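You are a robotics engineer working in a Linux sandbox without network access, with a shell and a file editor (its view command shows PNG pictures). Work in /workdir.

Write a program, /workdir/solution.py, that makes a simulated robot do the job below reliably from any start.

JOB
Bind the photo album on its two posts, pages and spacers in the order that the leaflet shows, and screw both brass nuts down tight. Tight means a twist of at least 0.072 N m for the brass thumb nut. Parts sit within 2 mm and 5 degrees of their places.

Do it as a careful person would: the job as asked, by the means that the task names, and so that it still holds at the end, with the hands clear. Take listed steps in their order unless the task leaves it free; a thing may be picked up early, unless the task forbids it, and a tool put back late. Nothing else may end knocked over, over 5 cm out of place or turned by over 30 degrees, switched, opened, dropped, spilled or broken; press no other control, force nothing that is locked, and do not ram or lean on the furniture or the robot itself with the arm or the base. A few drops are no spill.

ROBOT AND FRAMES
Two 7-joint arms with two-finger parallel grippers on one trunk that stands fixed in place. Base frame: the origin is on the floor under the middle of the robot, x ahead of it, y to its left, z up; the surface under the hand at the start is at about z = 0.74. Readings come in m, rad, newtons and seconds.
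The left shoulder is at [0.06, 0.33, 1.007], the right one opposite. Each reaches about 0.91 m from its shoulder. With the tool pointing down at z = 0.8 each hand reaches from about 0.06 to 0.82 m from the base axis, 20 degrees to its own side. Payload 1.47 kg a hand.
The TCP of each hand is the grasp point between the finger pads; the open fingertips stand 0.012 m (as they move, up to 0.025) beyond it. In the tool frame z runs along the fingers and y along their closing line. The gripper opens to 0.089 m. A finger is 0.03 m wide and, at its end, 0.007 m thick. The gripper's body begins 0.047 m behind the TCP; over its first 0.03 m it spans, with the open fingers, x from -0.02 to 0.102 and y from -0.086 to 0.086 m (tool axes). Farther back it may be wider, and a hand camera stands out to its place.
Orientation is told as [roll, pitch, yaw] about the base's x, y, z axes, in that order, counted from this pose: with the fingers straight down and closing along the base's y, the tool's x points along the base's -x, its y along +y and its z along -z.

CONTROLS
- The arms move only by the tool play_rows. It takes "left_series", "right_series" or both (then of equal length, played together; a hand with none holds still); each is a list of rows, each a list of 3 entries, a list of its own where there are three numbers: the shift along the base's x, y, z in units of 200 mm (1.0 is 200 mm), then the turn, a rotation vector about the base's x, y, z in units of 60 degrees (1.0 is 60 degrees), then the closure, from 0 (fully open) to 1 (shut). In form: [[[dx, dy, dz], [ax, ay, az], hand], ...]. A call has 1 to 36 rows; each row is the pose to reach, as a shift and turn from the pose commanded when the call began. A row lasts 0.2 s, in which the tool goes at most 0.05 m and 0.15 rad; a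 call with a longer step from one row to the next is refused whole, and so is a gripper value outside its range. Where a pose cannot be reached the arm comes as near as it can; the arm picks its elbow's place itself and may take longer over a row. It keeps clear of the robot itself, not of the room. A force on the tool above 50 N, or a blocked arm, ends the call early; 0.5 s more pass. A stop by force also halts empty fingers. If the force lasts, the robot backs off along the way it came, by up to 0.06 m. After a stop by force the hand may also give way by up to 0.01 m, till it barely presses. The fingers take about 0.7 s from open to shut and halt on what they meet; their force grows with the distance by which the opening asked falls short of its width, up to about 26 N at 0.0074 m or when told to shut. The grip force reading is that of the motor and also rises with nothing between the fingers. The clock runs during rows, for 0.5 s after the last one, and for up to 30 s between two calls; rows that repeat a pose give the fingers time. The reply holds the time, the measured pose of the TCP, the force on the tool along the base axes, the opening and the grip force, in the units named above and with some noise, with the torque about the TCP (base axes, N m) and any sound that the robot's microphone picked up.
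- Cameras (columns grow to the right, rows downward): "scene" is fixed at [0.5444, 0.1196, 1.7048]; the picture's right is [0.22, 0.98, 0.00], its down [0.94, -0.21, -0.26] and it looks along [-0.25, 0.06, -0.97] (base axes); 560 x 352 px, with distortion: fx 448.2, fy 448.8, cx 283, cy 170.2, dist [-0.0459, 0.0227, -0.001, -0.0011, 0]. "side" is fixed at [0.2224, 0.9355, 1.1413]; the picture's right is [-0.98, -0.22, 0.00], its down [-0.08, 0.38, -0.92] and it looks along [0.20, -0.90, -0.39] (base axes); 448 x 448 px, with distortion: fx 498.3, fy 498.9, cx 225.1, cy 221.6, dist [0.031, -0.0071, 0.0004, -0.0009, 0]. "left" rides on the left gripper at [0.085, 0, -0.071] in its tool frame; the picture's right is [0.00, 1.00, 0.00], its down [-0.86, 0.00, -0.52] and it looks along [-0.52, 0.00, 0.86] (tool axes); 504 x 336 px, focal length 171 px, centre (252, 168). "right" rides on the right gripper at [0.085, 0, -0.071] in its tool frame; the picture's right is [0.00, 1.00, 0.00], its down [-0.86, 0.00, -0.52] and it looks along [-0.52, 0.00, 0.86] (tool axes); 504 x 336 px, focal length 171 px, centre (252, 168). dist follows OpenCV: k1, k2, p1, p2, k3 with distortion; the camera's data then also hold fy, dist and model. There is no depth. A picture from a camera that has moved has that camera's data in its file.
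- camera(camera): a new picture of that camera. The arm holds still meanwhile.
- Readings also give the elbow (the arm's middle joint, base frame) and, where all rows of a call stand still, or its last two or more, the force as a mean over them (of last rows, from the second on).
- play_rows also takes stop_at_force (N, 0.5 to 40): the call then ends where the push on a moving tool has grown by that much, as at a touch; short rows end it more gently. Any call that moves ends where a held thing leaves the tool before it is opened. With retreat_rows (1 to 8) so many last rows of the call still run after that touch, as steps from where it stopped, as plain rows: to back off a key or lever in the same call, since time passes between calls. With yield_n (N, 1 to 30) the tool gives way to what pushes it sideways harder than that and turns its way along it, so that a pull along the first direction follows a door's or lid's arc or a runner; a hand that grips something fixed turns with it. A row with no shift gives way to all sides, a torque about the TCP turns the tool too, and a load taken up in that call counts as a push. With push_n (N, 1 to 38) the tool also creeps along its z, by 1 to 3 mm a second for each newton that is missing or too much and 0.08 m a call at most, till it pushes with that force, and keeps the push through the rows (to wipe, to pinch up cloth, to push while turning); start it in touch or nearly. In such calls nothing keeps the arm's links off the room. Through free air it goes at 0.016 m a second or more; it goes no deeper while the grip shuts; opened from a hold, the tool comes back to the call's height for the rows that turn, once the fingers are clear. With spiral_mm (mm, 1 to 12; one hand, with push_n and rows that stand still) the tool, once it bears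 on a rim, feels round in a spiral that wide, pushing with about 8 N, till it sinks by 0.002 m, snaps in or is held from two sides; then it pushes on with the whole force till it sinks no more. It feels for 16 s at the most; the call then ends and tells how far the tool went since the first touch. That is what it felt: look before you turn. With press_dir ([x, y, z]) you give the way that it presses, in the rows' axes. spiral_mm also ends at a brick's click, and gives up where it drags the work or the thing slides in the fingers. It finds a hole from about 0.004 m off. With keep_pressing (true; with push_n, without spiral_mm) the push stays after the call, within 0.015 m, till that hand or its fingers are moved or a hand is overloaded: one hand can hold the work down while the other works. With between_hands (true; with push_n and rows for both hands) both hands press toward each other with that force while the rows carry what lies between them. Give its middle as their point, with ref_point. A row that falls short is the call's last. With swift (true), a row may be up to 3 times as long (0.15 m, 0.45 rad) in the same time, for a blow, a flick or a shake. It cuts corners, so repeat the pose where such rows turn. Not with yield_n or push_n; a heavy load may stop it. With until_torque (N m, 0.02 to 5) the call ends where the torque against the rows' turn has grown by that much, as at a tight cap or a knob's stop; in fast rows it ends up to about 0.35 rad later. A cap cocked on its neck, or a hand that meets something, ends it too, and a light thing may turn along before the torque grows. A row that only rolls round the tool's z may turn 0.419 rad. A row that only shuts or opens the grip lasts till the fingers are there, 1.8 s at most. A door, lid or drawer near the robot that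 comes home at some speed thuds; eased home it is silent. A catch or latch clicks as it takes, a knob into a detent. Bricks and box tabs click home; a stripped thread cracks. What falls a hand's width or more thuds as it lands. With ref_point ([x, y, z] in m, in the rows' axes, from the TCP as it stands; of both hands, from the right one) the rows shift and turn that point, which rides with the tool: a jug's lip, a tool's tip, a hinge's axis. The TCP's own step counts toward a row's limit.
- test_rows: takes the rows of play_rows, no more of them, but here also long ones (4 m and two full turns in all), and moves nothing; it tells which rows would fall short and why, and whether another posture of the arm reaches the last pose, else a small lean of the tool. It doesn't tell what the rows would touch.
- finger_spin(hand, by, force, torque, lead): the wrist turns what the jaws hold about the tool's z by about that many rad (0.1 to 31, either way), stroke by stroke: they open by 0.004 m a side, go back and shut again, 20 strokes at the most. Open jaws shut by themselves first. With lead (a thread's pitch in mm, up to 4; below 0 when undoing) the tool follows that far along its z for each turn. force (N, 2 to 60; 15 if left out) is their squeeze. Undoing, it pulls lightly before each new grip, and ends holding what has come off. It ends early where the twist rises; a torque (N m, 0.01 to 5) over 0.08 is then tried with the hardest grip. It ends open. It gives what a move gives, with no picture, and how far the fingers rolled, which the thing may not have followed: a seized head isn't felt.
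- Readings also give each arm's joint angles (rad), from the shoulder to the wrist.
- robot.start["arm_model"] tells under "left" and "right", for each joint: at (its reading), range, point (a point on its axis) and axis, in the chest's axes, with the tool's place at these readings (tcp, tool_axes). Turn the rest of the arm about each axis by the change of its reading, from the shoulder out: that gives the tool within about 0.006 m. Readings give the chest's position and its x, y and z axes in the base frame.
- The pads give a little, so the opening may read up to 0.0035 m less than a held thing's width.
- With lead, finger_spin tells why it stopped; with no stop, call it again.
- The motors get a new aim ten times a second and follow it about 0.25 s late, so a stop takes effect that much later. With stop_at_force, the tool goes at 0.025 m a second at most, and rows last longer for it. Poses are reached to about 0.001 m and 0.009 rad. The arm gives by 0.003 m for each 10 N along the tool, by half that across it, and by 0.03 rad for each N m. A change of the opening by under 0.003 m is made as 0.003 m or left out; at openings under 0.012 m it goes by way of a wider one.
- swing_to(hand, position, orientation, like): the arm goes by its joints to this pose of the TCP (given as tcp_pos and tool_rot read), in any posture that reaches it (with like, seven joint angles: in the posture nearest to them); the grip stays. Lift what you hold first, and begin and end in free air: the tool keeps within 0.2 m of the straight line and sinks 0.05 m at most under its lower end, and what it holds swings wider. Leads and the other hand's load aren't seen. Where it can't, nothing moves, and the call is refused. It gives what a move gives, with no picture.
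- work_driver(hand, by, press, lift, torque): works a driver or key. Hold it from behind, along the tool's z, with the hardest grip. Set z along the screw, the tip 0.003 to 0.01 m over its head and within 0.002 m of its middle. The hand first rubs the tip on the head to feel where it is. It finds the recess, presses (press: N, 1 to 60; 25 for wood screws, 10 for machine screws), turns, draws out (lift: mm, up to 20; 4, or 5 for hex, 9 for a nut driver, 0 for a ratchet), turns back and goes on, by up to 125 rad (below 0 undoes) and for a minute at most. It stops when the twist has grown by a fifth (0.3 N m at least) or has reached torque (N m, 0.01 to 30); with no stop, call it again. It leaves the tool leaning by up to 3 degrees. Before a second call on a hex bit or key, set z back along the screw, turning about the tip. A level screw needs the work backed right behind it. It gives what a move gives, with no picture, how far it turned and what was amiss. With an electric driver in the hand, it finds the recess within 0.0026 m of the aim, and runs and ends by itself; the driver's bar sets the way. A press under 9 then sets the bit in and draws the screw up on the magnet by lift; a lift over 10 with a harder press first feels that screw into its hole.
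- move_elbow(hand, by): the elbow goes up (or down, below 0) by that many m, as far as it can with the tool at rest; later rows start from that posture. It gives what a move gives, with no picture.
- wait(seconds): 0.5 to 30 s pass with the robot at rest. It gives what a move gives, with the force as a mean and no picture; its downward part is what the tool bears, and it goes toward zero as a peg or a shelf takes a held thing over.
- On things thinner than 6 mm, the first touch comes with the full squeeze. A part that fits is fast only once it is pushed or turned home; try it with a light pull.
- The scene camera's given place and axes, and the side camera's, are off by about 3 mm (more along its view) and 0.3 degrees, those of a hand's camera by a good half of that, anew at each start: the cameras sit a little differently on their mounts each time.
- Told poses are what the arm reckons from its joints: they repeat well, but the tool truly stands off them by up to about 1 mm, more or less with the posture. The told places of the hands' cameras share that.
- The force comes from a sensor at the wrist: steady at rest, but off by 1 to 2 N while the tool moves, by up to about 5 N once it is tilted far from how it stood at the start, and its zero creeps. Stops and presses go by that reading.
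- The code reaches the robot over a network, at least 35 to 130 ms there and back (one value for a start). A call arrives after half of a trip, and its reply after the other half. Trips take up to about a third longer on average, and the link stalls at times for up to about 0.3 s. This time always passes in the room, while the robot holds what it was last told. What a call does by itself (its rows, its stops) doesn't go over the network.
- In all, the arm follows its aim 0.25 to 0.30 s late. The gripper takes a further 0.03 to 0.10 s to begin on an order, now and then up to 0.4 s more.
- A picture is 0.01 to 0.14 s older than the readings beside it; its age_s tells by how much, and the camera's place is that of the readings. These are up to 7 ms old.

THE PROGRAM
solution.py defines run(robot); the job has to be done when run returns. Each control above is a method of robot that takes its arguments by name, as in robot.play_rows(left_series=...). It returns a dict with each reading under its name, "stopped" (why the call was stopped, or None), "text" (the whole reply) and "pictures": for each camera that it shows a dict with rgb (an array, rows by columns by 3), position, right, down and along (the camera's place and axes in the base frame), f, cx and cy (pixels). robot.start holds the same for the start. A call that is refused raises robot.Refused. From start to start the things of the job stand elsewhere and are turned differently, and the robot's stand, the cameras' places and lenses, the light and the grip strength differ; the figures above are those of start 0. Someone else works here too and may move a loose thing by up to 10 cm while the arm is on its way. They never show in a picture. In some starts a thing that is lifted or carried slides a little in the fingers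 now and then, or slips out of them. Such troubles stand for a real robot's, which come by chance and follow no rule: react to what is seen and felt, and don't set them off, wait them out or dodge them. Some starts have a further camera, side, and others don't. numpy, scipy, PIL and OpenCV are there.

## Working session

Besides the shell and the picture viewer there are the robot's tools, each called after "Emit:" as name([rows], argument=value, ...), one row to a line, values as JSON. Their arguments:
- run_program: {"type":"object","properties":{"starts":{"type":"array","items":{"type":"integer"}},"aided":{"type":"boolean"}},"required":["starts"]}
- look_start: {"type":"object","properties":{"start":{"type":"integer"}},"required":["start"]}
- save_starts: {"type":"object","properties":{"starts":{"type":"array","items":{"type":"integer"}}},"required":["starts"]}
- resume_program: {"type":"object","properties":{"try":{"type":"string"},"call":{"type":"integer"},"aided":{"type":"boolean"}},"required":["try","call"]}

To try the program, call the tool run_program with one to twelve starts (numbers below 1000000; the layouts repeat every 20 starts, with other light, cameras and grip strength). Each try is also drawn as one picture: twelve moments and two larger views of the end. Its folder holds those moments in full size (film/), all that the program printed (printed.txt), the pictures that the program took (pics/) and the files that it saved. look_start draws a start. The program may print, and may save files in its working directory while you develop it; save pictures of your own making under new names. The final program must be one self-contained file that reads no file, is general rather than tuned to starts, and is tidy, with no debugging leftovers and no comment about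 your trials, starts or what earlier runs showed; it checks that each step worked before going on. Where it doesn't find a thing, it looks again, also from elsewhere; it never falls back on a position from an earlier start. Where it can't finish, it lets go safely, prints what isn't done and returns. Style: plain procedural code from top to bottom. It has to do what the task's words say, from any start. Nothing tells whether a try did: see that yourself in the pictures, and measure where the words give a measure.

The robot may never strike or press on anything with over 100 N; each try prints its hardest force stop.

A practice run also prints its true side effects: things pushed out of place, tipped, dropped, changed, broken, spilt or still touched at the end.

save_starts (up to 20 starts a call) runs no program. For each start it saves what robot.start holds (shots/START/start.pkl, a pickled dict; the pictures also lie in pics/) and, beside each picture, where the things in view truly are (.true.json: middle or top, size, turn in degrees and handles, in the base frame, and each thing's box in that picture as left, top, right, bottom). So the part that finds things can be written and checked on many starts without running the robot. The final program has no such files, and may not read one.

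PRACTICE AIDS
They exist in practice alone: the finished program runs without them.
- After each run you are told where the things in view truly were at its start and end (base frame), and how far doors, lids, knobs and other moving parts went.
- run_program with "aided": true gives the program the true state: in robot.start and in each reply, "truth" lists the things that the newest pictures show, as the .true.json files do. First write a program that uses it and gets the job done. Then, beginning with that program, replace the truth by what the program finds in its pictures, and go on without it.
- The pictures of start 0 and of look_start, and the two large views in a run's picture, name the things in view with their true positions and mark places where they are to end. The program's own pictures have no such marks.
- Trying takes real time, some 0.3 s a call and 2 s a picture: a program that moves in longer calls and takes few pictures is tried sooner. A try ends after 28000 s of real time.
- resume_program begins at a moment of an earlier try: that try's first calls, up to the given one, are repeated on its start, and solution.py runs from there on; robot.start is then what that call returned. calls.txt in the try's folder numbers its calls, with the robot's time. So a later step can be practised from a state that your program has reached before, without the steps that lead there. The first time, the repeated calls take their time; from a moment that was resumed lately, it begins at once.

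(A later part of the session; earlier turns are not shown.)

```bash
cd /workdir; cat src/c_see.py src/d_find.py
```

```text
# ---------------------------------------------------------------- pictures

def project(pic, points):
    offset = np.asarray(points, float) - pic["position"]
    depth = np.maximum(offset @ pic["along"], 1e-3)
    x, y = np.clip(offset @ pic["right"] / depth, -4, 4), np.clip(offset @ pic["down"] / depth, -4, 4)
    if "dist" in pic:
        k1, k2, p1, p2, k3 = pic["dist"]
        r = x * x + y * y
        gain = 1 + k1 * r + k2 * r ** 2 + k3 * r ** 3
        x, y = x * gain + 2 * p1 * x * y + p2 * (r + 2 * x * x), y * gain + p1 * (r + 2 * y * y) + 2 * p2 * x * y
    return np.stack([pic["f"] * x + pic["cx"] - 0.5, pic.get("fy", pic["f"]) * y + pic["cy"] - 0.5], -1)


def sample(image, pixels, method=cv2.INTER_LINEAR):
    """An image's values at a two-dimensional array of pixel places; zero outside it."""
    pixels = np.float32(pixels)
    return cv2.remap(image, pixels[..., 0], pixels[..., 1], method)


def grid(centre, half, z, cell):
    """A level grid of points about a centre; rows run along y and columns along x."""
    x, y = (centre[k] + np.arange(-half[k], half[k], cell) for k in (0, 1))
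    return np.stack(np.broadcast_arrays(x[None, :], y[:, None], z), -1)


def free_view(pic, pose, gap):
    """A mask of the pixels of a hand's picture that its own gripper does not hide."""
    mask = np.ones(pic["rgb"].shape[:2], np.float32)
    mask[292:] = 0
    tip, inner = finger_length(gap), gap / 2
    for side in (1, -1):
        for near, far in (((inner - 0.3, inner + 9, tip), (inner - 0.3, inner + 15, tip - 36)),
                          ((inner - 2, inner + 22, tip - 28), (20, 75, -45))):
            corners = [(x, side * y, z) for *ys, z in (near, far) for y in ys for x in (-16, 17)]
            cv2.fillConvexPoly(mask, cv2.convexHull(np.int32(np.round(project(pic, place_of(pose, corners))))), 0)
    return cv2.erode(mask, np.ones((3, 3)))


def white_balance(pic):
    """Gains that give the table, the commonest pale surface in the work area, its grey-green."""
    colours = sample(pic["image"], project(pic, grid((0.48, 0.1), (0.16, 0.6), TABLE, 5 * MM))).reshape(-1, 3)
    pale = (colours.min(1) > 45) & (colours.max(1) < 245) & (np.ptp(colours, axis=1) < 0.3 * colours.max(1))
    colours = colours[pale]
    if len(colours) < 100:
        return np.ones(3)
    greenness = colours[:, 1] / colours[:, 0]
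    table = np.median(colours[greenness > np.median(greenness)], 0)
    return table.mean() / table * [0.985, 1.06, 0.955]


def prepare(camera, reply):
    """A reply's picture with its camera's place corrected, a mask of the free view, and hue and saturation."""
    pic = dict(reply["pictures"][camera], camera=camera, like={})
    pic["image"] = np.float32(pic["rgb"])
    pic["free"] = np.ones(pic["rgb"].shape[:2], np.float32)
    if camera in HANDS:
        pic["tool"] = measured(camera)
        pic["position"] = pic["position"] + pic["tool"][:3, :3] @ state["mount"].get(camera, np.zeros(3))
        pic["free"] = free_view(pic, pic["tool"], opening(camera))
    if camera not in state["balance"]:
        state["balance"][camera] = white_balance(pic)
    balanced = cv2.GaussianBlur(pic["image"], (0, 0), 0.6) * np.float32(state["balance"][camera] / 255)
    pic["hsv"] = cv2.cvtColor(balanced, cv2.COLOR_RGB2HSV)
    return pic


def look(camera):
    return prepare(camera, command("camera", camera=camera))


def likeness(pic, colour):
    """For each pixel, from 0 to 1, how well it matches one of the COLOURS."""
    if colour not in pic["like"]:
        hue, saturation, value = np.moveaxis(pic["hsv"], 2, 0)
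        middle, spread, low, high = COLOURS[colour]
        terms = (2 - np.abs((hue - middle + 180) % 360 - 180) / spread * 1.5, (saturation - low) / 0.08 + 0.5,
                 (high - saturation) / 0.08 + 0.5, (value - 0.04) / 0.05)
        overexposed = np.clip((value - 0.86) / 0.06, 0, 1) * (saturation < high) * (colour == "cream")
        pic["like"][colour] = np.float32(np.maximum(np.prod(np.clip(terms, 0, 1), 0), overexposed))
    return pic["like"][colour]


# ---------------------------------------------------------------- finding things roughly: templates

def template(part):
    """Patches (colour, x range, y range, weight) in a part's frame; a perfect match scores about 1."""
    plate, colour = PLATE[kind_of(part)], colour_of(part)
    (tail, head), half = plate["x"], plate["half"]
    if part in PAGES:
        tail = -22
    patches = [(colour, tail + 1, head - 1, 1 - half, half - 1, 0.7 if part in PAGES else 1.0),
               (colour, head + 1.5, head + 6, -half, half, -0.25),
               (colour, tail, head, half + 1.5, half + 6, -0.25), (colour, tail, head, -half - 6, -half - 1.5, -0.25)]
    if part in PAGES:
        return patches + [(colour, -114, -106, TAB[part] - 5, TAB[part] + 5, 0.2), ("plain", -99, -27, -22, 22, -0.25),
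                          ("plain", -26, -22.5, -25, 25, 0.15), ("plain", -100, -26, 23, 26, 0.05),
                          ("plain", -100, -26, -26, -23, 0.05)]
    patches.append((colour, tail - 6, tail - 1.5, -half, half, -0.25))
    if part == "cover":
        patches += [("pink", -50, -38, -7, 7, 0.2), ("teal", -84, -72, -19, 19, -0.4)]
    if part == "back":
        patches += [("pink", -60, -34, -7, 7, -0.6), ("plain", -84, -10, -19, 19, -1.0)]
    return patches


def match(pic, patches, points, yaws):
    """The best score, and its yaw, of a template laid at each point of a grid."""
    cell = (points[0, 1, 0] - points[0, 0, 0]) / MM
    pixels = project(pic, points)
    free = sample(pic["free"], pixels)
    size = int(np.hypot(np.abs([p[1:3] for p in patches]).max(), np.abs([p[3:5] for p in patches]).max()) / cell) + 1
    steps = np.arange(-size, size + 1) * cell
    layers = {name: sample(likeness(pic, name), pixels) * free for name in {p[0] for p in patches}}
    scores = np.zeros((len(yaws),) + free.shape, np.float32)
    for score, yaw in zip(scores, yaws):
        x = steps[None, :] * np.cos(yaw) + steps[:, None] * np.sin(yaw)
        y = steps[:, None] * np.cos(yaw) - steps[None, :] * np.sin(yaw)
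        for name, values in layers.items():
            kernel = np.zeros(x.shape, np.float32)
            for _, x0, x1, y0, y1, weight in (p for p in patches if p[0] == name):
                inside = (np.clip(np.minimum(x - x0, x1 - x) / cell + 0.5, 0, 1)
                          * np.clip(np.minimum(y - y0, y1 - y) / cell + 0.5, 0, 1))
                kernel += weight * inside / inside.sum()
            score += cv2.filter2D(values, -1, kernel, borderType=cv2.BORDER_CONSTANT)
    return scores.max(0), np.asarray(yaws)[scores.argmax(0)]


def search(pic, part, z, centre=(0.48, 0.1), half=(0.3, 0.56), cell=2.5 * MM, yaws=None):
    """The likeliest poses of a part that lies at height z, each with its score, the best first."""
    if yaws is None:
        yaws = np.radians(np.arange(-90, 90, 7.5) if part in ("spacer", "back") else np.arange(-180, 180, 7.5))
    points = grid(centre, half, z + PLATE[kind_of(part)]["thick"] * MM, cell)
    score, yaw = match(pic, template(part), points, yaws)
    found = []
    while len(found) < 5 and score.max() > 0.35:
        best = np.unravel_index(score.argmax(), score.shape)
        found.append((float(score[best]), flat([*points[best][:2], z], yaw[best])))
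        score[np.linalg.norm(points - points[best], axis=2) < 0.022] = 0
    return found


# ---------------------------------------------------------------- finding things exactly: edges

def line(a, b, outward, count):
    """Edge samples along a line: rows of point (mm), direction and outward direction."""
    a, b = np.array(a, float), np.array(b, float)
    points = a + (b - a) * (np.arange(count)[:, None] + 0.5) / count
    return np.hstack([points, np.tile(np.r_[(b - a) / np.linalg.norm(b - a), outward], (count, 1))])


def arc(centre, radius, angles):
    outward = np.stack([np.cos(angles), np.sin(angles), 0 * angles], 1)
    return np.hstack([centre + radius * outward, np.cross(UP, outward), outward])


def plate_edges(part, eye):
    """The outline of a part's plain plate as seen from eye (mm, in its frame)."""
    plate = PLATE[kind_of(part)]
    (tail, head), half, top = plate["x"], plate["half"], plate["thick"]
    z = -plate["under"] if eye[0] > head else top
    edges = [line((head, 4 - half, z), (head, half - 4, z), (1, 0, 0), 20)]
    if part in PAGES:
        tail = -23
    else:
        z = 0 if eye[0] < tail else top
        edges.append(line((tail, 4 - half, z), (tail, half - 4, z), (-1, 0, 0), 16))
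    for side in (1, -1):
        z = 0 if side * eye[1] > half else top
        edges.append(line((tail + 3, side * half, z), (head - 3, side * half, z), (0, side, 0), 8 + (head - tail) // 6))
    return np.vstack(edges)


def hole_edges(part):
    top = PLATE[kind_of(part)]["thick"]
    return np.vstack([arc((0, side * POST_Y, top), HOLE_RADIUS, np.arange(12) * PI / 6) for side in (1, -1)])


def post_edges(eye, bottom, side):
    """The outline of a post, from a height (mm) up to its tip."""
    centre = np.array([0, side * POST_Y, 0])
    facing = np.arctan2(eye[1] - centre[1], eye[0] - centre[0])
    edges = [arc(centre + (POST_TOP - 1) * UP, POST_RADIUS, facing + PI + np.linspace(-1.1, 1.1, 5))]
    for outward in (np.array([-np.sin(facing), np.cos(facing), 0]) * way for way in (1, -1)):
        foot = centre + POST_RADIUS * outward
        edges.append(line(foot + bottom * UP, foot + (POST_TOP - 1) * UP, outward, 8))
    return np.vstack(edges)


def nut_edges(eye, face=False):
    """A nut's outline as seen from eye (mm), with the whole rim of the end in view if face is set.

    Its frame lies at its middle, with z towards its closed, narrower end.
    """
    half, angles = NUT_HEIGHT / 2, np.arange(24) * PI / 12
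    slope = (NUT_RADIUS - NUT_TOP_RADIUS) / NUT_HEIGHT
    limit = (NUT_RADIUS + NUT_TOP_RADIUS) / 2 - slope * eye[2]
    facing = np.cos(angles) * eye[0] + np.sin(angles) * eye[1] > limit
    edges = []
    for end, radius in ((1, NUT_TOP_RADIUS), (-1, NUT_RADIUS)):
        in_view = end * eye[2] > half
        edges.append(arc(end * half * UP, radius, angles[(facing != in_view) | (face and in_view)]))
        edges[-1][:, 8] = end
        angle = np.arctan2(eye[1], eye[0]) + end * np.arccos(np.clip(limit / np.hypot(*eye[:2]), -1, 1))
        outward = np.array([np.cos(angle), np.sin(angle), 0])
        edges.append(line(NUT_RADIUS * outward - half * UP, NUT_TOP_RADIUS * outward + half * UP, outward, 5))
    return np.vstack(edges)


def find_edges(pic, pose, edges, span, colour):
    """Search span pixels across each edge: for where a colour ends, or without one for the sharpest change.

    Returns the pixel found, the edge's normal in the picture, and whether it is in view and was found.
    """
    pixels = project(pic, place_of(pose, edges[:, :3]))
    along = project(pic, place_of(pose, edges[:, :3] + 0.1 * edges[:, 3:6])) - pixels
    normal = along[:, ::-1] * [1, -1] / (np.linalg.norm(along, axis=1, keepdims=True) + 1e-9)
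    outward = project(pic, place_of(pose, edges[:, :3] + 0.1 * edges[:, 6:9])) - pixels
    normal *= np.where((normal * outward).sum(1) < 0, -1, 1)[:, None]
    steps = np.arange(-span - 2, span + 2.01, 0.25)
    path = pixels[:, None] + normal[:, None] * steps[None, :, None]
    if colour:
        slope = -gaussian_filter1d(sample(likeness(pic, colour), path), 4, axis=1, order=1, mode="nearest") * 30
    else:
        slope = gaussian_filter1d(sample(pic["image"], path, cv2.INTER_CUBIC), 2.5, axis=1, order=1, mode="nearest")
        slope = np.linalg.norm(slope, axis=2)
    peak = (slope * (1 - 0.3 * (steps / span) ** 2))[:, 8:-8].argmax(1) + 8
    before, top, after = (slope[np.arange(len(peak)), peak + k] for k in (-1, 0, 1))
    offset = steps[peak] + 0.25 * np.clip((before - after) / (2 * (before - 2 * top + after) - 1e-9), -2, 2)
    seen = sample(pic["free"], path[:, [len(steps) // 2 - 6, len(steps) // 2 + 6]]).min(1) > 0.99
    return pixels + normal * offset[:, None], normal, seen, seen & (top > 1.0) & (peak > 8) & (peak < len(steps) - 9)


def fit(pics, pose, edges_from, spread, spans, colour=None):
    """Move a pose till the edges that edges_from(eye) lists lie on those in the pictures.

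    spread tells how far it may be off: x, y, z in mm and three turns in degrees, in its own frame.
    Returns the pose and the share of the edges in view that agree with it.
    """
    def moved(change):
        return pose @ frame(change[:3] * MM, rotation(np.radians(change[3:])))

    def misses(change):
        return np.concatenate([((project(pic, place_of(moved(change), edges[:, :3])) - pixel) * normal).sum(1)[found]
                               for pic, edges, (pixel, normal, _, found) in views])

    change, prior = np.zeros(6), 1 / np.square(np.maximum(spread, 1e-3))
    for span in spans:
        views = []
        for pic in pics:
            edges = edges_from(place_of(np.linalg.inv(moved(change)), pic["position"] / MM) / MM)
            views.append((pic, edges, find_edges(pic, moved(change), edges, span, colour)))
        for _ in range(3):
            miss = misses(change)
            jacobian = np.stack([(misses(change + 0.01 * axis) - miss) / 0.01 for axis in np.eye(6)], 1)
            weighted = jacobian.T / (1 + (miss / (0.25 * span)) ** 2)
            change -= np.linalg.solve(weighted @ jacobian + np.diag(prior), weighted @ miss + prior * change)
    seen = sum(view[2][2].sum() for view in views)
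    return moved(change), (np.abs(misses(change)) < 0.9).sum() / max(seen, 0.5 * sum(len(view[1]) for view in views))


def calibrate(hand, pic):
    """Find how the camera sits on its mount from where it sees the open fingers."""
    edges = np.vstack([edge for side in (1, -1) for edge in (
        line((14.6, side * 52.3, 9.5), (14.6, side * 52.3, -3), (0, side, 0), 10),
        line((10.6, side * 44.8, 11.05), (-11.8, side * 44.8, 11.05), (0, -side, 0), 14),
        line((-14.8, side * 44.8, 8), (-14.8, side * 44.8, -17), (0, -side, 0), 12),
        line((14.6, side * 47.3, 11.05), (14.6, side * 51.3, 11.05), (0, 0, 1), 3))])
    nominal = frame(pic["position"], pic["tool"][:3, :3]) @ frame([-0.085, 0, 0.071])
    whole = dict(pic, free=np.ones_like(pic["free"]))
    fingers, share = fit([whole], nominal, lambda eye: edges, (3, 3, 3, 0, 0, 0), (7, 5, 3, 2, 1.5, 1.5))
    if share > 0.75:
        state["mount"][hand] = -(np.linalg.inv(nominal) @ fingers)[:3, 3]
    return share > 0.75


def hide(pic, pose, xs, half, zs):
    """A picture in which what a box covers (mm, in a pose's frame) no longer counts as in view."""
    corners = [(x, y, z) for x in xs for y in (-half, half) for z in zs]
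    mask = np.ones_like(pic["free"])
    cv2.fillConvexPoly(mask, cv2.convexHull(np.int32(np.round(project(pic, place_of(pose, corners))))), 0)
    return dict(pic, free=pic["free"] * cv2.erode(mask, np.ones((5, 5))))


def part_edges(part, eye):
    if part == "back":
        return np.vstack([plate_edges(part, eye), post_edges(eye, 12, 1), post_edges(eye, 12, -1)])
    return np.vstack([plate_edges(part, eye), hole_edges(part)])


def fit_plate(pics, part, pose, spread):
    """A flat part's exact pose from a rough one, and how well the pictures agree."""
    pose, rough = fit(pics, pose, lambda eye: plate_edges(part, eye), spread, (8, 5, 3), colour_of(part))
    fits = [fit(pics, pose @ frame([shift * MM, 0, 0]), lambda eye: part_edges(part, eye), np.minimum(spread, 2),
                (2.5, 1.5, 1.5)) for shift in (0, -1.5, 1.5)]
    pose, share = max(fits, key=lambda result: result[1])
    return pose, min(share, rough + 0.3)


def fit_held(pic, part, hold, spread):
    """A held part's pose in the tool's frame, and how well the picture agrees. The pads centre and square it."""
    squared = frame([hold[0, 3], 0, hold[2, 3]], rotation([0, np.arcsin(hold[2, 0]) * -1, 0]) @ np.diag([1.0, -1.0, -1.0]))
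    fits = [fit([pic], pic["tool"] @ squared @ frame([0, 0, drop * MM], rotation([roll, 0, 0])),
                lambda eye: part_edges(part, eye), (spread, 0.2, 1.5 + spread, 3, 2, 0.3), (4, 2.5, 1.5, 1.5))
            for drop, roll in ((0, 0), (0, 0.07), (0, -0.07), (-2.5, 0), (2.5, 0))]
    pose, share = max(fits, key=lambda result: result[1])
    return np.linalg.inv(pic["tool"]) @ pose, share


def droop(before, after, hold):
    """By how much (rad) the tail of a held part has sunk between two pictures, going by the pattern on its face."""
    face = [[(x, y, 3) for x in range(-104, -24, 2)] for y in range(-22, 23, 2)]

    def pattern(pic, pose):
        values = sample(cv2.GaussianBlur(pic["image"], (0, 0), 1), project(pic, place_of(pic["tool"] @ pose, face)))
        values -= values.mean((0, 1))
        return values / np.linalg.norm(values)

    first = pattern(before, hold)
    return max(((first * pattern(after, hold @ frame([x * MM, 0, 0], rotation([0, -angle, 0])))).sum(), angle)
               for angle in np.radians(np.arange(0, 41, 2)) for x in range(-6, 7, 2))[1]


def stack_height(parts):
    """The height (mm) of the album with these parts on its back."""
    return sum(PLATE[kind_of(part)]["thick"] + PLATE[kind_of(part)]["under"] for part in ["back", *parts])


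def nut_seat(side):
    """The middle (mm, in the album's frame) of a nut that is screwed down."""
    return np.array([0, side * POST_Y, stack_height(ORDER) + NUT_HEIGHT / 2])


def album_edges(eye):
    """The back's end, each post that is known to be bare, and each nut that is known to be down."""
    edges = [line((13, -26, 0), (13, 26, 0), (1, 0, 0), 24)]
    for side, post in state["posts"].items():
        if post == "capped":
            edges.append(nut_edges(eye - nut_seat(side), True) + np.r_[nut_seat(side), np.zeros(6)])
        elif post == "bare":
            edges.append(post_edges(eye, stack_height(state["stack"]) + 1, side))
    return np.vstack(edges)


def fit_album(pics, pose):
    """The album's exact pose from a close guess, and how well the pictures agree."""
    start = flat([pose[0, 3], pose[1, 3], TABLE], yaw_of(pose))
    return max((fit(pics, start @ frame([shift * MM, 0, 0]), album_edges, (2, 2, 0.5, 0, 0, 3), (4, 2.5, 1.5, 1.5))
                for shift in (0, -1.5, 1.5)), key=lambda result: result[1])


# ---------------------------------------------------------------- looking for the flat parts

def over(pose, x, z=TRAVEL):
    """The tool above a point x mm along a part, closing across it, with its camera on the spine's side."""
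    return tool([*place_of(pose, (x, 0, 0))[:2], z], yaw_of(pose) + PI)


def middle_of(part, pose):
    return place_of(pose, (np.mean(PLATE[kind_of(part)]["x"]), 0, 0))


def reversed_pose(part, pose):
    return flat(2 * middle_of(part, pose) - pose[:3, 3], yaw_of(pose) + PI)


def shows_posts(pic, pose):
    """From 0 to 1, how much brass there is about where an album at this pose has the tops of its posts."""
    album, brass = flat([*pose[:2, 3], TABLE], yaw_of(pose)), cv2.blur(likeness(pic, "brass"), (3, 3))
    points = [[(x, side * POST_Y + y, POST_TOP - 3) for x in range(-6, 7) for y in range(-8, 9)] for side in (1, -1)]
    return sample(brass, project(pic, place_of(album, points))).max(1).mean()


def survey(shift):
    """Pictures of the whole work place, from both hands and from above. The hand that is in the middle goes first."""
    for hand in sorted(HANDS, key=lambda hand: SIDE[hand] * (state["aim"][hand][1, 3] - 0.1)):
        swing(hand, tool(np.array([0.44, 0.1 + 0.22 * SIDE[hand], TABLE + 0.24]) + shift, PI, 0.3))
        set_gap(hand, FULL_GAP)
    state["survey"] = [look(hand) for hand in HANDS] + [look("scene")]


def find_board(pic):
    """The pose of the board below a hand's survey picture, or None."""
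    x, y = BOARD_HALF
    patches = [patch for side in (1, -1) for near, far, weight in ((-9, -1, 0.25), (2, 12, -0.25)) for patch in (
        ("cream", *sorted((side * (x + near), side * (x + far))), -y, y, weight),
        ("cream", -x, x, *sorted((side * (y + near), side * (y + far))), weight))]
    points = grid(pic["tool"][:2, 3], (0.4, 0.36), BOARD, 4 * MM)
    score, yaw = match(pic, patches, points, np.radians(np.arange(-30, 31, 2)))
    score[np.abs(points[..., 1] - pic["tool"][1, 3]) > 0.2] = 0
    best = np.unravel_index(score.argmax(), score.shape)
    edges = np.vstack([edge for side in (1, -1) for edge in (
        line((side * x, -y, 0), (side * x, y, 0), (side, 0, 0), 30),
        line((-x, side * y, 0), (x, side * y, 0), (0, side, 0), 30))])
    pose, share = fit([pic], flat(points[best], yaw[best]), lambda eye: edges, (5, 5, 0, 0, 0, 3), (4, 2.5, 1.5))
    return pose if share > 0.6 and score[best] > 0.15 else None


def merged(hits, distance):
    """Hits (score, place, ...) from several pictures, each thing once, the best first; agreement adds to the score."""
    kept = []
    for hit in sorted(hits, key=lambda hit: -hit[0]):
        twins = [entry for entry in kept if apart(entry[1], hit[1]) < distance]
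        if twins:
            twins[0][0] += 0.3 * hit[0]
        else:
            kept.append(list(hit))
    return sorted(kept, key=lambda entry: -entry[0])


def find_boards():
    """The poses of the pages' board and of the cover's board."""
    for shift in SURVEYS:
        survey(shift)
        boards = [find_board(pic) for pic in state["survey"][:2]]
        if all(board is not None for board in boards):
            return boards
    raise Failed("the two boards were not found")


def candidates(part, z):
    """Rough poses of a part in the survey's pictures, the likeliest first."""
    hits = [(score - 0.15 * (pic["camera"] == "scene"), pose[:3, 3], pose)
            for pic in state["survey"] for score, pose in search(pic, part, z)]
    return [pose for score, _, pose in merged(hits, 0.016) if score > 0.45]


def is_bound(pose):
    return bool(state["stack"]) and apart(pose[:3, 3], state["album"][:3, 3]) < 0.008


def centre_on(hand, part, rough):
    """Bring the camera over the holes or posts of a part that is near a rough pose.

    Returns the picture and the part's pose in it, or None if no such part is in view.
    """
    for _ in range(4):
        travel(hand, over(rough, -60, TRAVEL + 0.015))
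        pic = look(hand)
        hits = search(pic, part, rough[2, 3], rough[:3, 3], (0.13, 0.13), 2 * MM)
        hits = [(score - 2 * apart(middle_of(part, pose), middle_of(part, rough)), pose) for score, pose in hits
                if score > 0.5 and not (part == "spacer" and is_bound(pose))]
        if not hits:
            return None
        pose = max(hits, key=lambda hit: hit[0])[1]
        if part in ("spacer", "back"):
            pose = max((pose, reversed_pose(part, pose)), key=lambda way: shows_posts(pic, way) * (part == "back")
                       + 0.05 * np.cos(yaw_of(way) - yaw_of(rough)))
        if apart(pose[:3, 3], rough[:3, 3]) < 0.015 and abs(wrap(yaw_of(pose) - yaw_of(rough))) < 0.25:
            return pic, pose
        rough = pose
    return None


def find_part(hand, part, rough):
    """The exact pose of a loose part, from two close pictures; None if it is not near the rough pose."""
    found = centre_on(hand, part, rough)
    if not found:
        return None
    above, pose = found
    pose, _ = fit_plate([above], part, pose, (4, 4, 0, 0, 0, 5))
    move(hand, over(pose, -25, TRAVEL - 0.005))
    pics, eye = [above, look(hand)], above["position"]
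    floors = (TABLE,) if part == "back" else (RIBS, BOARD, TABLE, TABLE + stack_height(state["stack"]) * MM)
    level = [(z, 0, 0) for z in floors]
    leaning = [(TABLE + z * MM, roll, pitch) for z in (8, 18, 28, POST_TOP)
               for roll, pitch in ((0, -0.25), (0, 0.15), (0.25, 0), (-0.25, 0))]
    for lies, spread in ((level, (3, 3, 2, 1, 1, 4)), (leaning, (3, 3, 4, 6, 5, 4))):
        starts = [frame(eye + (pose[:3, 3] - eye) * (z - eye[2]) / (pose[2, 3] - eye[2]),
                        pose[:3, :3] @ rotation([roll, pitch, 0])) for z, roll, pitch in lies]
        exact, share = max((fit_plate(pics, part, start, spread) for start in starts), key=lambda result: result[1])
        note("find", part, _show(exact), share)
        if share > 0.6:
            return exact
    return None


def locate(part):
    """Find a loose part exactly. Returns the hand that is over it, and its pose."""
    for shift in (None, *SURVEYS):
        if shift is not None:
            survey(shift)
        places = [state["lost"].pop(part)] if part in state["lost"] else []
        places += [pose for pose in candidates(part, TABLE if part == "back" else RIBS)
                   if not any(apart(pose[:3, 3], gone[:3, 3]) < 0.015 for gone in state["taken"] if shift is None)
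                   and not (part == "spacer" and is_bound(pose))]
        for rough in places[:3]:
            if part == "spacer" and np.cos(yaw_of(rough)) < 0:
                rough = reversed_pose(part, rough)
            hand = nearer_hand(rough[:3, 3], state["place"][:3, 3])
            pose = attempt(find_part, hand, part, rough)
            if pose is not None:
                return hand, pose
    raise Failed("it was not found")
```

```bash
cd /workdir; cat src/e_stack.py src/h_run.py
```

```text
# ---------------------------------------------------------------- stacking

def binding_place():
    """Where to bind the album: aslant, with its tail beside the pages' board, which keeps it from turning with the nuts."""
    board = state["boards"][0]
    for slant in np.radians([20, 25, 30, 35, 40]):
        corner = rotation(-slant * UP) @ [-107, 30, 0]
        place = place_of(board, np.array([15 - BOARD_HALF[0], -BOARD_HALF[1] - 4, 0]) - corner)
        if reach("right", place) < 0.68:
            break
    return flat([*place[:2], TABLE], yaw_of(board) - slant)


def move_album(hand):
    """Take the album by its two posts to the binding place: the bare back is carried, a filled one is slid."""
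    edges = [side * (POST_Y + (POST_RADIUS if state["posts"][side] == "bare" else NUT_RADIUS)) for side in (1, -1)]
    width, middle = edges[0] - edges[1], frame([0, np.mean(edges) * MM, 0])
    z = TABLE + (max(stack_height(state["stack"]) + 1.5, 15) + finger_length(width)) * MM
    grasp(hand, over(state["album"] @ middle, 0, z), width + 0.5, 12)
    lift = 0.002 if state["stack"] else 0.026
    carry(hand, over(state["place"] @ middle, 0, z + min(lift, 0.006)), z + lift)
    lower(hand, z - 0.002, 1.5)
    let_go(hand)
    state["album"] = state["place"]


def top_of(parts):
    """The uppermost of the album's parts, and its pose on the album."""
    part = (["back"] + parts)[-1]
    return part, state["album"] @ frame([0, 0, (stack_height(parts) - PLATE[kind_of(part)]["thick"]) * MM])


def look_at_album(hand):
    pics = []
    for x in (-10, -55):
        travel(hand, over(state["album"], x, TRAVEL + 0.005))
        pics.append(look(hand))
    return pics


def measure_album(hand):
    """Measure the album again, after it may have shifted a little. Tells whether it is there."""
    pics = look_at_album(hand)
    part, pose = top_of(state["stack"])
    pose, _ = fit(pics, pose, lambda eye: plate_edges(part, eye), (4, 4, 0, 0, 0, 6), (12, 8, 5, 3), colour_of(part))
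    album, share = fit_album(pics, pose)
    if share > 0.55:
        state["album"] = album
    return share > 0.55


def find_album(hand):
    """Look for the album around its last place, by the uppermost part that is longer than a spacer."""
    part, pose = top_of(state["stack"][:-1] if state["stack"][-1:] == ["spacer"] else state["stack"])
    found = centre_on(hand, part, pose)
    if found:
        state["album"] = flat([*found[1][:2, 3], TABLE], yaw_of(found[1]))
    return bool(found) and measure_album(hand)


def is_in_place():
    """Whether the album lies near enough to the binding place for the board to stop its tail."""
    offset = np.linalg.inv(state["place"]) @ state["album"]
    slack = 2.5 if state["stack"] else 1
    return np.linalg.norm(offset[:2, 3]) < 0.012 * slack and abs(yaw_of(offset)) < 0.12 * slack


def refind_album(hand=None):
    """Make sure where the album lies. Returns the hand that is over it."""
    if "album" in state:
        hand = hand or nearer_hand(state["album"][:3, 3])
        if measure_album(hand) or find_album(hand):
            return hand
        if state["stack"]:
            raise Failed("the album was not found again")
    hand, state["album"] = locate("back")
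    return hand


def place_album():
    """See to it that the album lies at the binding place."""
    for _ in range(5):
        hand = refind_album()
        if is_in_place():
            return
        try:
            move_album(hand)
        except Failed as trouble:
            print("The album: %s." % trouble)
            state["album"] = flat([*measured(hand)[:2, 3], TABLE], yaw_of(measured(hand)) + PI)
            put_down(hand)
    raise Failed("the album could not be put in place")


def put_down(hand):
    """Lower whatever a hand holds onto what lies below it, and take the hand away."""
    if is_holding(hand):
        lower(hand, TABLE + finger_length(opening(hand)) * MM, 2.5)
    let_go(hand)


def floor_under(position):
    """The height of what bears a loose thing that lies at a position."""
    for count in range(len(state["stack"]), -1, -1):
        parts = state["stack"][:count]
        top = TABLE + stack_height(parts) * MM
        tail, head = PLATE[kind_of(top_of(parts)[0])]["x"]
        if covers(state["album"], (tail - 15, head), 30, position) and position[2] > top - 4 * MM:
            return top
    return BOARD if position[2] > BOARD - 2.5 * MM else TABLE


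def pick_part(hand, part, pose):
    """Take a flat part by its edges. Returns its pose in the tool's frame, and a picture of it as it was taken."""
    grip = PLATE[kind_of(part)]["grip"]
    underside = place_of(pose, (grip, 0, 0))
    floor = floor_under(underside)
    tips = max(underside[2] - 3.5 * MM, floor + 0.6 * MM)
    grasp(hand, over(pose, grip, tips + finger_length(56) * MM), 56, floor=tips < floor + 2 * MM)
    pic = look(hand)
    return fit_held(pic, part, np.linalg.inv(measured(hand)) @ pose, 0.5)[0], pic


def sight_posts(pic):
    album, share = fit_album([pic], state["album"])
    if share < 0.5:
        raise Failed("the album is not where it was")
    state["album"] = album


def thread_on(hand, part, hold, taken):
    """Carry a held part to the album, lower its holes over the posts and let it go.

    A hole can catch on a post's tip, or on the shoulder below its thread; it is then tried a little to the side.
    """
    plate = PLATE[kind_of(part)]
    seat, height, centre, stalls = stack_height(state["stack"]), POST_TOP, np.zeros(2), 0

    def holding_at(x, y, z):
        return state["album"] @ frame(np.array([x, y, z + plate["under"]]) * MM) @ np.linalg.inv(hold)

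    def view_from(z):
        view = holding_at(-40, 0, z)
        carry(hand, view, view[2, 3])
        pic = look(hand)
        if part != "spacer" and droop(taken, pic, hold) > 0.12:
            raise Failed("it has slid in the fingers")
        return pic

    view_from(CARRY_CLEAR)
    for count, probe in enumerate(np.array(PROBES * 2)):
        on_tips = height > POST_TOP - 4
        if on_tips and count % 3 == 0:
            pic = view_from(POST_TOP + 9)
            hold, _ = fit_held(pic, part, hold, 0.5 + min(count, 6) / 3)
            sight_posts(hide(pic, pic["tool"] @ hold, plate["x"], plate["half"], (-plate["under"], plate["thick"])))
        centre = probe if on_tips else centre
        aim = centre if on_tips else 0.7 * centre + 0.6 * probe
        move(hand, holding_at(*aim, POST_TOP + 4 if on_tips else height + 2.5), step=12)
        lower(hand, holding_at(0, 0, seat + 3)[2, 3], 1.3)
        height = (measured(hand)[2, 3] - holding_at(0, 0, 0)[2, 3]) / MM
        note("probe", part, aim, ((np.linalg.inv(state["album"]) @ measured(hand) @ hold)[:2, 3] / MM).round(1), round(height, 1), "ok" if height < min(seat + 6.5, POST_SHOULDER - 3) else "tip" if height > POST_TOP - 4 else "shoulder")
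        stalls += height < POST_SHOULDER - 3
        if stalls and (height < seat + 6.5 or stalls > 3):
            let_go(hand)
            return
        rise(hand, holding_at(0, 0, height + (5 if height > POST_TOP - 4 else 2.5))[2, 3], step=3)
    raise Failed("the holes did not go over the posts")


def colour_share(pics, pose, part):
    """How much of a part's colour the pictures show between the holes of a pose."""
    points = place_of(pose, [[(x, y, 3) for x in range(-7, 8, 2)] for y in range(-10, 11, 2)])
    return np.mean([sample(likeness(pic, colour_of(part)), project(pic, points)).mean() for pic in pics])


def find_on_posts(hand, part):
    """A part's pose on the posts, down on the stack or caught above it; None if it is not there."""
    pics = look_at_album(hand)
    _, seat = top_of(state["stack"] + [part])
    tail = PLATE[kind_of(part)]["x"][0]
    lifts = np.array([POST_SHOULDER, POST_TOP]) - stack_height(state["stack"])
    starts = [seat] + [seat @ frame(lift * MM * UP, rotation([roll, lift / tail * (part != "spacer"), 0]))
                       for lift in lifts for roll in (0, 0.12, -0.12)]
    fits = [fit(pics, start, lambda eye: plate_edges(part, eye), (1.5, 1.5, 3, 3, 2, 3), (5, 3, 2), colour_of(part))
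            for start in starts]
    pose, share = max(fits, key=lambda result: result[1] + 0.1 * (result is fits[0]))
    note('seated', part, _show(np.linalg.inv(seat) @ pose), share, colour_share(pics, pose, part), [t['foot_top_z'] for T, t in true_poses(part) if apart(T[:3, 3], seat[:3, 3]) < 0.01], seat[2, 3])
    shown = colour_share(pics, pose, part) > max(colour_share(pics, pose, top_of(state["stack"])[0]), 0.2)
    return pose if shown and share > 0.35 and apart(pose[:3, 3], seat[:3, 3]) < 8 * MM else None


def is_seated(part, pose):
    """Whether a part at a pose lies down on the stack, with the posts through its holes."""
    offset = np.linalg.inv(top_of(state["stack"] + [part])[1]) @ pose
    return (np.linalg.norm(offset[:2, 3]) < 3.5 * MM and abs(yaw_of(offset)) < 0.08
            and offset[2, 3] < 0.55 * (POST_SHOULDER - stack_height(state["stack"])) * MM)


def return_part(hand, part, taken):
    """After a failed step, put a part that is still held back where it was taken, or note where it fell."""
    if is_holding(hand):
        carry(hand, at_height(taken, taken[2, 3] + 0.008), TABLE + (CARRY_CLEAR + 18) * MM)
    at = measured(hand)
    state["lost"][part] = flat([*place_of(at, (-PLATE[kind_of(part)]["grip"], 0, 0))[:2], BOARD], yaw_of(at) + PI)
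    put_down(hand)


def add_part(part):
    """Thread a part on the posts. One that stays caught on them is taken again from there."""
    pose = None
    for _ in range(6):
        if pose is None:
            hand, pose = locate(part)
        taken = None
        try:
            hold, pic = pick_part(hand, part, pose)
            taken = state["aim"][hand]
            state["taken"].append(pose)
            thread_on(hand, part, hold, pic)
        except Failed as trouble:
            print("The %s: %s." % (part, trouble))
            return_part(hand, part, state["aim"][hand] if taken is None else taken)
        pose = find_on_posts(hand, part)
        if pose is None or not is_seated(part, pose):
            refind_album(hand)
            pose = find_on_posts(hand, part)
        if pose is not None and is_seated(part, pose):
            state["lost"].pop(part, None)
            state["stack"].append(part)
            return
    raise Failed("it could not be threaded on the posts")


# ---------------------------------------------------------------- the job

def start_up(robot):
    start = robot.start
    state.clear()
    state.update(robot=robot, now=start, model=start["arm_model"], gap={hand: FULL_GAP for hand in HANDS},
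                 mount={}, balance={}, stack=[], posts={1: "bare", -1: "bare"}, lost={}, taken=[], nuts=[])
    state["aim"] = {hand: measured(hand) for hand in HANDS}
    for hand in HANDS:
        calibrate(hand, prepare(hand, start))


def set_out():
    state["boards"] = find_boards()
    state["place"] = binding_place()
    place_album()


def clear_hands():
    for hand in HANDS:
        try:
            if is_holding(hand) or state["aim"][hand][2, 3] < TRAVEL - 0.02:
                put_down(hand)
            park(hand)
        except Failed as trouble:
            print("The %s hand could not be taken clear: %s." % (hand, trouble))


def run(robot):
    start_up(robot)
    steps = [("lay out the album's back", set_out, ())]
    steps += [("thread on the " + part + " page" * (part in PAGES), add_part, (part,)) for part in ORDER]
    steps += [("screw on the %s nut" % name, add_nut, (side,)) for name, side in (("first", 1), ("second", -1))]
    steps += [("tighten the %s nut" % name, tighten, (side,)) for name, side in (("first", 1), ("second", -1))]
    try:
        while steps:
            steps[0][1](*steps[0][2])
            steps.pop(0)
        print("The album is bound and both nuts are tight.")
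    except Failed as trouble:
        print("Could not %s: %s." % (steps[0][0], trouble))
        print("Not done: " + "; ".join(step[0] for step in steps) + ".")
    clear_hands()
```

```bash
cd /workdir; cat src/f_nutsee.py src/g_nuts.py
```

```text
# ---------------------------------------------------------------- looking for the nuts

def nut_spots(pic, least, centre=(0.48, 0.1), half=(0.3, 0.56)):
    """Places, each with its score, where a picture shows a lone patch of brass of a loose nut's size."""
    patches = [("brass", -5, 5, -5, 5, 1.0)] + [patch for near, far in ((-24, -17), (17, 24)) for patch in (
        ("brass", near, far, -17, 17, -0.5), ("brass", -17, 17, near, far, -0.5))]
    points = grid(centre, half, BOARD + 2 * MM, 1.5 * MM)
    score, _ = match(hide(pic, state["album"], (-9, 9), 27, (28, 50)), patches, points, [0])
    score = cv2.GaussianBlur(score, (0, 0), 1.5)
    found = []
    while len(found) < 8 and score.max() > least:
        best = np.unravel_index(score.argmax(), score.shape)
        found.append((float(score[best]), points[best]))
        score[np.linalg.norm(points - points[best], axis=2) < 0.014] = 0
    return found


def is_lying(nut):
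    return abs(nut[2, 2]) < 0.7


def turned_over(nut):
    return nut @ np.diag([1.0, -1.0, -1.0, 1.0])


def lying_nut(position, heading):
    """The pose of a nut on its side, with its closed end towards a heading."""
    return frame(position, rotation(heading * UP) @ rotation([0, PI / 2, 0]))


def ahead(position):
    """How far a place lies beyond the middle of the boards, towards the leaflet that leans behind them."""
    return position[0] - np.mean([board[0, 3] for board in state["boards"]])


def nut_view(position, yaw):
    """The tool's pose from which its camera looks down at a nut aslant, with the pads' line across the view."""
    view = tool([*position[:2], max(position[2] - 0.007, BOARD) + 0.06], yaw) @ frame([-0.005, 0, 0])
    view[0, 3] -= max(max(ahead(corner) for corner in place_of(view, GRIPPER)) - 0.24, 0)
    return view


def hole_depth(pic, nut):
    """How dark the middle of a nut's -z end is against its rim: over 0.3 for a hole, near 0 for a closed end."""
    rings = [arc((0, 0, -NUT_HEIGHT / 2), radius, np.arange(16) * PI / 8)[:, :3] for radius in (1.2, 4.6)]
    middle, rim = sample(pic["hsv"][..., 2], project(pic, place_of(nut, rings)))
    return 1 - middle.mean() / max(np.percentile(rim, 35), 0.01)


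def fit_nut(pics, spot):
    """The best standing and the best lying pose, either way round, of a nut near a spot in the first picture.

    Only those with which the pictures agree are returned, the better one first.
    """
    eye, fits = pics[0]["position"], {False: [], True: []}
    on_board = any(covers(board, (12 - BOARD_HALF[0], BOARD_HALF[0] - 12), BOARD_HALF[1] - 12, spot) for board in state["boards"])
    for floor in (TABLE, BOARD, RIBS, TABLE + stack_height(state["stack"]) * MM)[on_board:]:
        centre = eye + (spot - eye) * (floor + NUT_MIDDLE * MM - eye[2]) / (spot[2] - eye[2])
        for start in [frame(centre), turned_over(frame(centre))] + [lying_nut(centre, k * PI / 3) for k in range(6)]:
            spread = (0, 3, 3, 20, 0, 0) if is_lying(start) else (3, 3, 0, 0, 0, 0)
            pose, _ = fit(pics, start, nut_edges, spread, (5, 3), "brass")
            pose, share = fit(pics, pose, lambda eye: nut_edges(eye, True), spread, (2.5, 2, 1.5))
            fits[is_lying(start)].append((share - 0.03 * is_lying(start), pose))
    best = sorted((max(group, key=lambda result: result[0]) for group in fits.values()), key=lambda result: -result[0])
    note("fits", [(round(share, 2), _show(pose)) for share, pose in best])
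    return [pose for share, pose in best if share > max(0.45, best[0][0] - 0.15)]


def open_end_down(hand, nut, pics):
    """A nut's pose with -z at the end that has the hole; None if a lying one shows a hole at neither end."""
    if not is_lying(nut):
        upright = frame(nut[:3, 3])
        return turned_over(upright) if max(hole_depth(pic, turned_over(upright)) for pic in pics) > 0.2 else upright
    ends = []
    for pose in (nut, turned_over(nut)):
        views = [nut_view(nut[:3, 3], np.arctan2(pose[1, 2], pose[0, 2]) + aside) for aside in (0, 0.3, -0.3)]
        move(hand, next(view for view in views if abs(wrist_angle(hand, view)) < 2.9))
        ends.append((hole_depth(look(hand), pose), pose))
    depth, pose = max(ends, key=lambda end: end[0])
    return pose if depth > 0.12 else None


def examine_nut(hand, spot):
    """Look from several sides at a loose nut near a spot. Returns its pose and the pictures, or None."""
    for _ in range(4):
        travel(hand, nut_view(spot, PI))
        pics = [look(hand)]
        hits = nut_spots(pics[0], 0.3, spot, (0.13, 0.13))
        if not hits:
            return None
        rough, spot = spot, max(hits, key=lambda hit: hit[0] - 3 * apart(hit[1], spot))[1]
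        if apart(spot, rough) > 0.015:
            continue
        for yaw in (PI - 1.3, PI + 1.3):
            move(hand, nut_view(spot, yaw))
            pics.append(look(hand))
        for pose in fit_nut(pics, spot):
            nut = open_end_down(hand, pose, pics)
            if nut is not None:
                return nut, pics
    return None


def loose_nuts(least):
    """The places at which the survey's pictures show loose nuts with at least a given score, the likeliest first."""
    hits = [hit for pic in state["survey"] for hit in nut_spots(pic, 0.7 * least) if ahead(hit[1]) < 0.185]
    return [spot for score, spot in merged(hits, 0.016) if score > least][:4]


def locate_nut():
    """Find a loose nut exactly. Returns the hand that is over it, its pose and the close pictures of it."""
    for shift in (None, *SURVEYS):
        if shift is not None:
            survey(shift)
            state["nuts"] = loose_nuts(0.2 if any(shift) else 0.5)
        while state["nuts"]:
            spot = state["nuts"].pop(0)
            hand = "right" if 0.2 < reach("right", spot) < 0.69 else "left"
            found = attempt(examine_nut, hand, spot)
            if found:
                nut, pics = found
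                state["nuts"] = [nut[:3, 3]] + [other for other in state["nuts"] if apart(other, nut[:3, 3]) > 0.015]
                return hand, nut, pics
    raise Failed("no loose nut was found")


# ---------------------------------------------------------------- picking up the nuts

def clutter(pics, goal, floor):
    """The share of the fingertips' footprint at a tool pose in which something rises above the floor."""
    tips = [[(x, side * y, 0) for x in range(-16, 17, 2)] for y in range(10, 23, 3) for side in (1, -1)]
    points = place_of(at_height(goal, floor + 8 * MM), tips)
    blocked = np.min([sample(pic["hsv"][..., 1], project(pic, points)) for pic in pics], 0) > 0.33
    if floor < BOARD - 4 * MM:
        for board in state["boards"]:
            blocked |= covers(board, (-BOARD_HALF[0], BOARD_HALF[0]), BOARD_HALF[1], points)
    return blocked.mean() + 3 * covers(state["album"], (-120, 20), 37, points).mean() * (floor < RIBS + 4 * MM)


def nut_grips(nut):
    """Ways to take a nut: its cost, the tool's yaw, the nut's place along the tool's x (mm) and its width (mm).

    A nut that is to be tipped is held at the fingers' edge, which then goes down first; a lying one with its
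    hole to that side. The costlier ways only serve to get it out of a tight place.
    """
    yaws = PI + np.arange(-12, 12) * PI / 12
    if is_lying(nut):
        yaw = np.arctan2(nut[1, 2], nut[0, 2]) + PI
        return ([(0, yaw + aside, -9, 14.5) for aside in (0, 0.12, -0.12)]
                + [(0.05, yaw + turn * PI / 2, x, NUT_HEIGHT) for turn in (1, -1) for x in (0, 8, -8)]
                + [(0.05, yaw + turn, x, 14.5) for turn in (0, PI) for x in (0, 8, -8)])
    best = 0 if nut[2, 2] > 0 else -8
    return [(0.05 * (x != best) + 0.004 * abs(yaw - PI), yaw, x, 14.5) for yaw in yaws for x in (0, 8, -8)]


def pick_nut(hand, nut, pics):
    """Take a nut where the fingers have room. Returns its pose in the tool's frame."""
    floor = nut[2, 3] - NUT_MIDDLE * MM
    ways = []
    for cost, yaw, x, width in nut_grips(nut):
        goal = tool([*nut[:2, 3], floor + (finger_length(width) + 2.5) * MM], yaw) @ frame([-x * MM, 0, 0])
        cost += 5 * max(max(ahead(corner) for corner in place_of(goal, GRIPPER)) - 0.21, 0)
        ways.append((cost + clutter(pics, goal, floor) + 9 * (abs(wrist_angle(hand, goal)) > 2.95), goal, width))
    _, goal, width = min(ways, key=lambda way: way[0])
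    grasp(hand, goal, width, 9, spare=8)
    state["nuts"].pop(0)
    return np.linalg.inv(measured(hand)) @ nut


def set_nut_down(hand, tilt):
    """Put the held nut on a free part of the cover's board, with the tool leaning by tilt so that it tips over."""
    spots = [place_of(state["boards"][1], (-85, y, 0)) for y in (20, -20, 60, -60)]
    goals = [tool([*spot[:2], BOARD + 0.028], NUT_TIP_YAW if tilt else PI, tilt) for spot in spots]
    goal = max(goals, key=lambda goal: min(margin(hand, goal), 0.2)
               + 10 * min([apart(goal[:3, 3], other) for other in state["nuts"]] + [0.07]))
    upright = tool(goal[:3, 3] + 0.02 * UP, yaw_of(goal))
    carry(hand, upright, TRAVEL - 0.01)
    move(hand, at_height(goal, upright[2, 3]))
    if not lower(hand, goal[2, 3] - 0.008, 1.5, 2):
        raise Failed("the nut did not touch the board")
    move(hand, at_height(goal, measured(hand)[2, 3] + 1.5 * MM))
    set_gap(hand, opening(hand) + 4)
    set_gap(hand, 32)
    state["nuts"].insert(0, place_of(measured(hand), (-8 * bool(tilt), 0, 19)))
    withdraw(hand)


def withdraw(hand):
    """Take an empty hand up, and set it upright."""
    rise(hand, step=10)
    swing(hand, tool([*state["aim"][hand][:2, 3], SWING], PI))


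def release_nut(hand):
    """After a failed step, put a nut that is still held on the board, or note where it fell."""
    if is_holding(hand):
        set_nut_down(hand, 0)
    else:
        state["nuts"].insert(0, np.array([*measured(hand)[:2, 3], BOARD]))
        let_go(hand)
        withdraw(hand)


def fetch_nut():
    """Take a loose nut into the right hand, upright and well centred. Returns its pose in the tool's frame."""
    for _ in range(9):
        hand, nut, pics = locate_nut()
        try:
            hold = pick_nut(hand, nut, pics)
            x, _, z = hold[:3, 3] / MM
            if hand == "right" and hold[2, 2] < -0.9 and abs(x) < 3 and z < finger_length(14.5) - 1:
                return hold
            can_tip = hand == "right" and x < -5 and (hold[2, 2] > 0.9 or hold[0, 2] > 0.9)
            set_nut_down(hand, NUT_TIP * can_tip)
        except Failed as trouble:
            print("A nut: %s." % trouble)
            release_nut(hand)
    raise Failed("a nut could not be taken upright")


# ---------------------------------------------------------------- screwing

def fit_held_nut(pic, hold):
    """An upright nut's pose in the tool's frame, where only its place along the pads is in doubt."""
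    whole = dict(pic, free=np.ones_like(pic["free"]))
    pose, share = fit([whole], pic["tool"] @ hold, nut_edges, (3, 0, 0, 0, 0, 0), (6, 4, 2.5), "brass")
    seen = np.linalg.inv(pic["tool"]) @ pose
    note("heldnut", _show(hold), _show(seen), share)
    return seen if abs(seen[0, 3] - hold[0, 3]) > 1.3 * MM else hold


def put_on_post(hold, side):
    """Carry the held nut to a post and lower it till its thread rests on the post's.

    It is first touched down on the cover, which tells how far it stands out of the fingers.
    """
    def holding_at(x, y, z):
        axes = over(state["album"], 0)[:3, :3]
        return frame(place_of(state["album"], (x, y, z + NUT_HEIGHT / 2)) - axes @ hold[:3, 3], axes)

    cover = stack_height(ORDER)
    hold = frame([hold[0, 3], 0, hold[2, 3]], np.diag([1.0, -1.0, -1.0]))
    for count, (x, y) in enumerate(PROBES):
        if count % 6 == 0:
            view = holding_at(-32, 0, POST_TOP + 9)
            carry("right", holding_at(-32, 0, cover + 8), view[2, 3])
            if not lower("right", holding_at(0, 0, cover - 5)[2, 3], 1.2):
                raise Failed("the album is not where it was")
            hold[2, 3] += measured("right")[2, 3] - holding_at(0, 0, cover)[2, 3]
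        if count % 3 == 0:
            view = holding_at(-32, 0, POST_TOP + 9)
            carry("right", view, view[2, 3])
            pic = look("right")
            hold = fit_held_nut(pic, hold)
            sight_posts(pic)
            state["album"], _ = fit([pic], state["album"], lambda eye: post_edges(eye, cover + 1, side),
                                    (0.3, 1.5, 0, 0, 0, 0), (2.5, 1.5, 1.5))
        above = holding_at(x, side * POST_Y + y, POST_TOP + 4)
        move("right", above, step=12)
        lower("right", above[2, 3] - 0.011, 1.2)
        depth = (above[2, 3] - measured("right")[2, 3]) / MM - 4
        note("probe nut", (x, y), round(depth, 1))
        if 2 < depth < 5.5:
            return
        rise("right", above[2, 3], step=3)
    raise Failed("the nut did not go over the post")


def spin(by, torque, force, z):
    """Turn the nut between the right fingers, then bring the open hand upright, to height z and to mid-wrist.

    Returns how far the fingers rolled, and whether the twist was reached.
    """
    reply = command("finger_spin", hand="right", by=by, force=force, lead=THREAD_PITCH, torque=torque)
    state["aim"]["right"], state["gap"]["right"] = measured("right"), 24
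    if opening("right") < 2 * NUT_RADIUS - 4:
        raise Failed("the fingers lost the nut")
    position = np.array([*measured("right")[:2, 3], z])
    move("right", tool(position, bearing("right", position) - PI))
    return abs(reply.get("fingers rolled", 0)), "torque asked" in (reply["stopped"] or "")


def screwing_height(lift):
    """The tool's height at which the fingertips hold a nut that is lift mm above the cover, just clear of its foot."""
    return TABLE + (stack_height(ORDER) + lift + 2.5 + finger_length(14.5)) * MM


def run_down(lift):
    """Turn the held nut, lift mm above the cover, till it should be home. Tells whether that was felt."""
    for _ in range(10):
        next_lift = max(lift - 5 / (2 * PI) * THREAD_PITCH, 0)
        rolled, home = spin(5, 0.085, 15 if next_lift > 1 else 60, screwing_height(next_lift))
        lift -= rolled / (2 * PI) * THREAD_PITCH
        if home:
            break
    let_go("right")
    return home


def nut_lift(side):
    """How far (mm) the nut on a post stands above the cover; None if there is none on it."""
    state["posts"][side] = "unknown"
    refind_album("right")
    pics, seat = look_at_album("right"), state["album"] @ frame(nut_seat(side) * MM)
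    nut, share = max((fit(pics, seat @ frame(lift * MM * UP), lambda eye: nut_edges(eye, True), (1.5, 1.5, 2, 0, 0, 0),
                          (4, 2.5, 1.5)) for lift in (0, 3, 6, 9)), key=lambda result: result[1])
    rim = place_of(nut, [arc(NUT_HEIGHT / 2 * UP, 5, np.arange(16) * PI / 8)[:, :3]])
    teal = np.mean([sample(likeness(pic, "teal"), project(pic, rim)).mean() for pic in pics])
    note("capped", _show(np.linalg.inv(seat) @ nut), share, teal)
    if share > 0.5 and teal < 0.25 and apart(nut[:3, 3], seat[:3, 3]) < 3 * MM:
        return (nut[2, 3] - seat[2, 3]) / MM
    state["posts"][side] = "bare"
    return None


def take_anew(side, lift):
    """Take the nut on a post squarely between the right fingers."""
    goal = over(state["album"] @ frame(nut_seat(side) * MM), 0, screwing_height(lift))
    travel("right", at_height(goal, TRAVEL))
    grasp("right", goal, 14.5, 9)


def add_nut(side):
    """Screw a nut down on a post. One that is left part way is taken again from there."""
    lift = None
    for _ in range(5):
        if lift is None and not is_in_place():
            place_album()
        hold = fetch_nut() if lift is None else None
        try:
            if lift is None:
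                put_on_post(hold, side)
            else:
                take_anew(side, lift)
            home = run_down(lift or THREAD_LENGTH)
        except Failed as trouble:
            print("A nut: %s." % trouble)
            home = False
            release_nut("right")
        lift = nut_lift(side)
        if lift is not None and lift < (4 if home else 2):
            state["posts"][side] = "capped"
            return
    raise Failed("it could not be screwed on")


def tighten(side):
    """Take a nut anew and twist it with the hardest grip till the wrist feels well over the twist asked.

    The first twists tried may be more than the pads can pass on; they then slip with the nut as tight as they get it.
    """
    for _ in range(4):
        refind_album("right")
        try:
            take_anew(side, 0)
            tight = any(spin(1.2, torque, 60, screwing_height(0))[1] for torque in (0.125, 0.11, 0.1, 0.09, 0.085, 0.085))
        except Failed as trouble:
            print("A nut: %s." % trouble)
            tight = False
        let_go("right")
        if tight:
            return
    raise Failed("it did not come tight")
```

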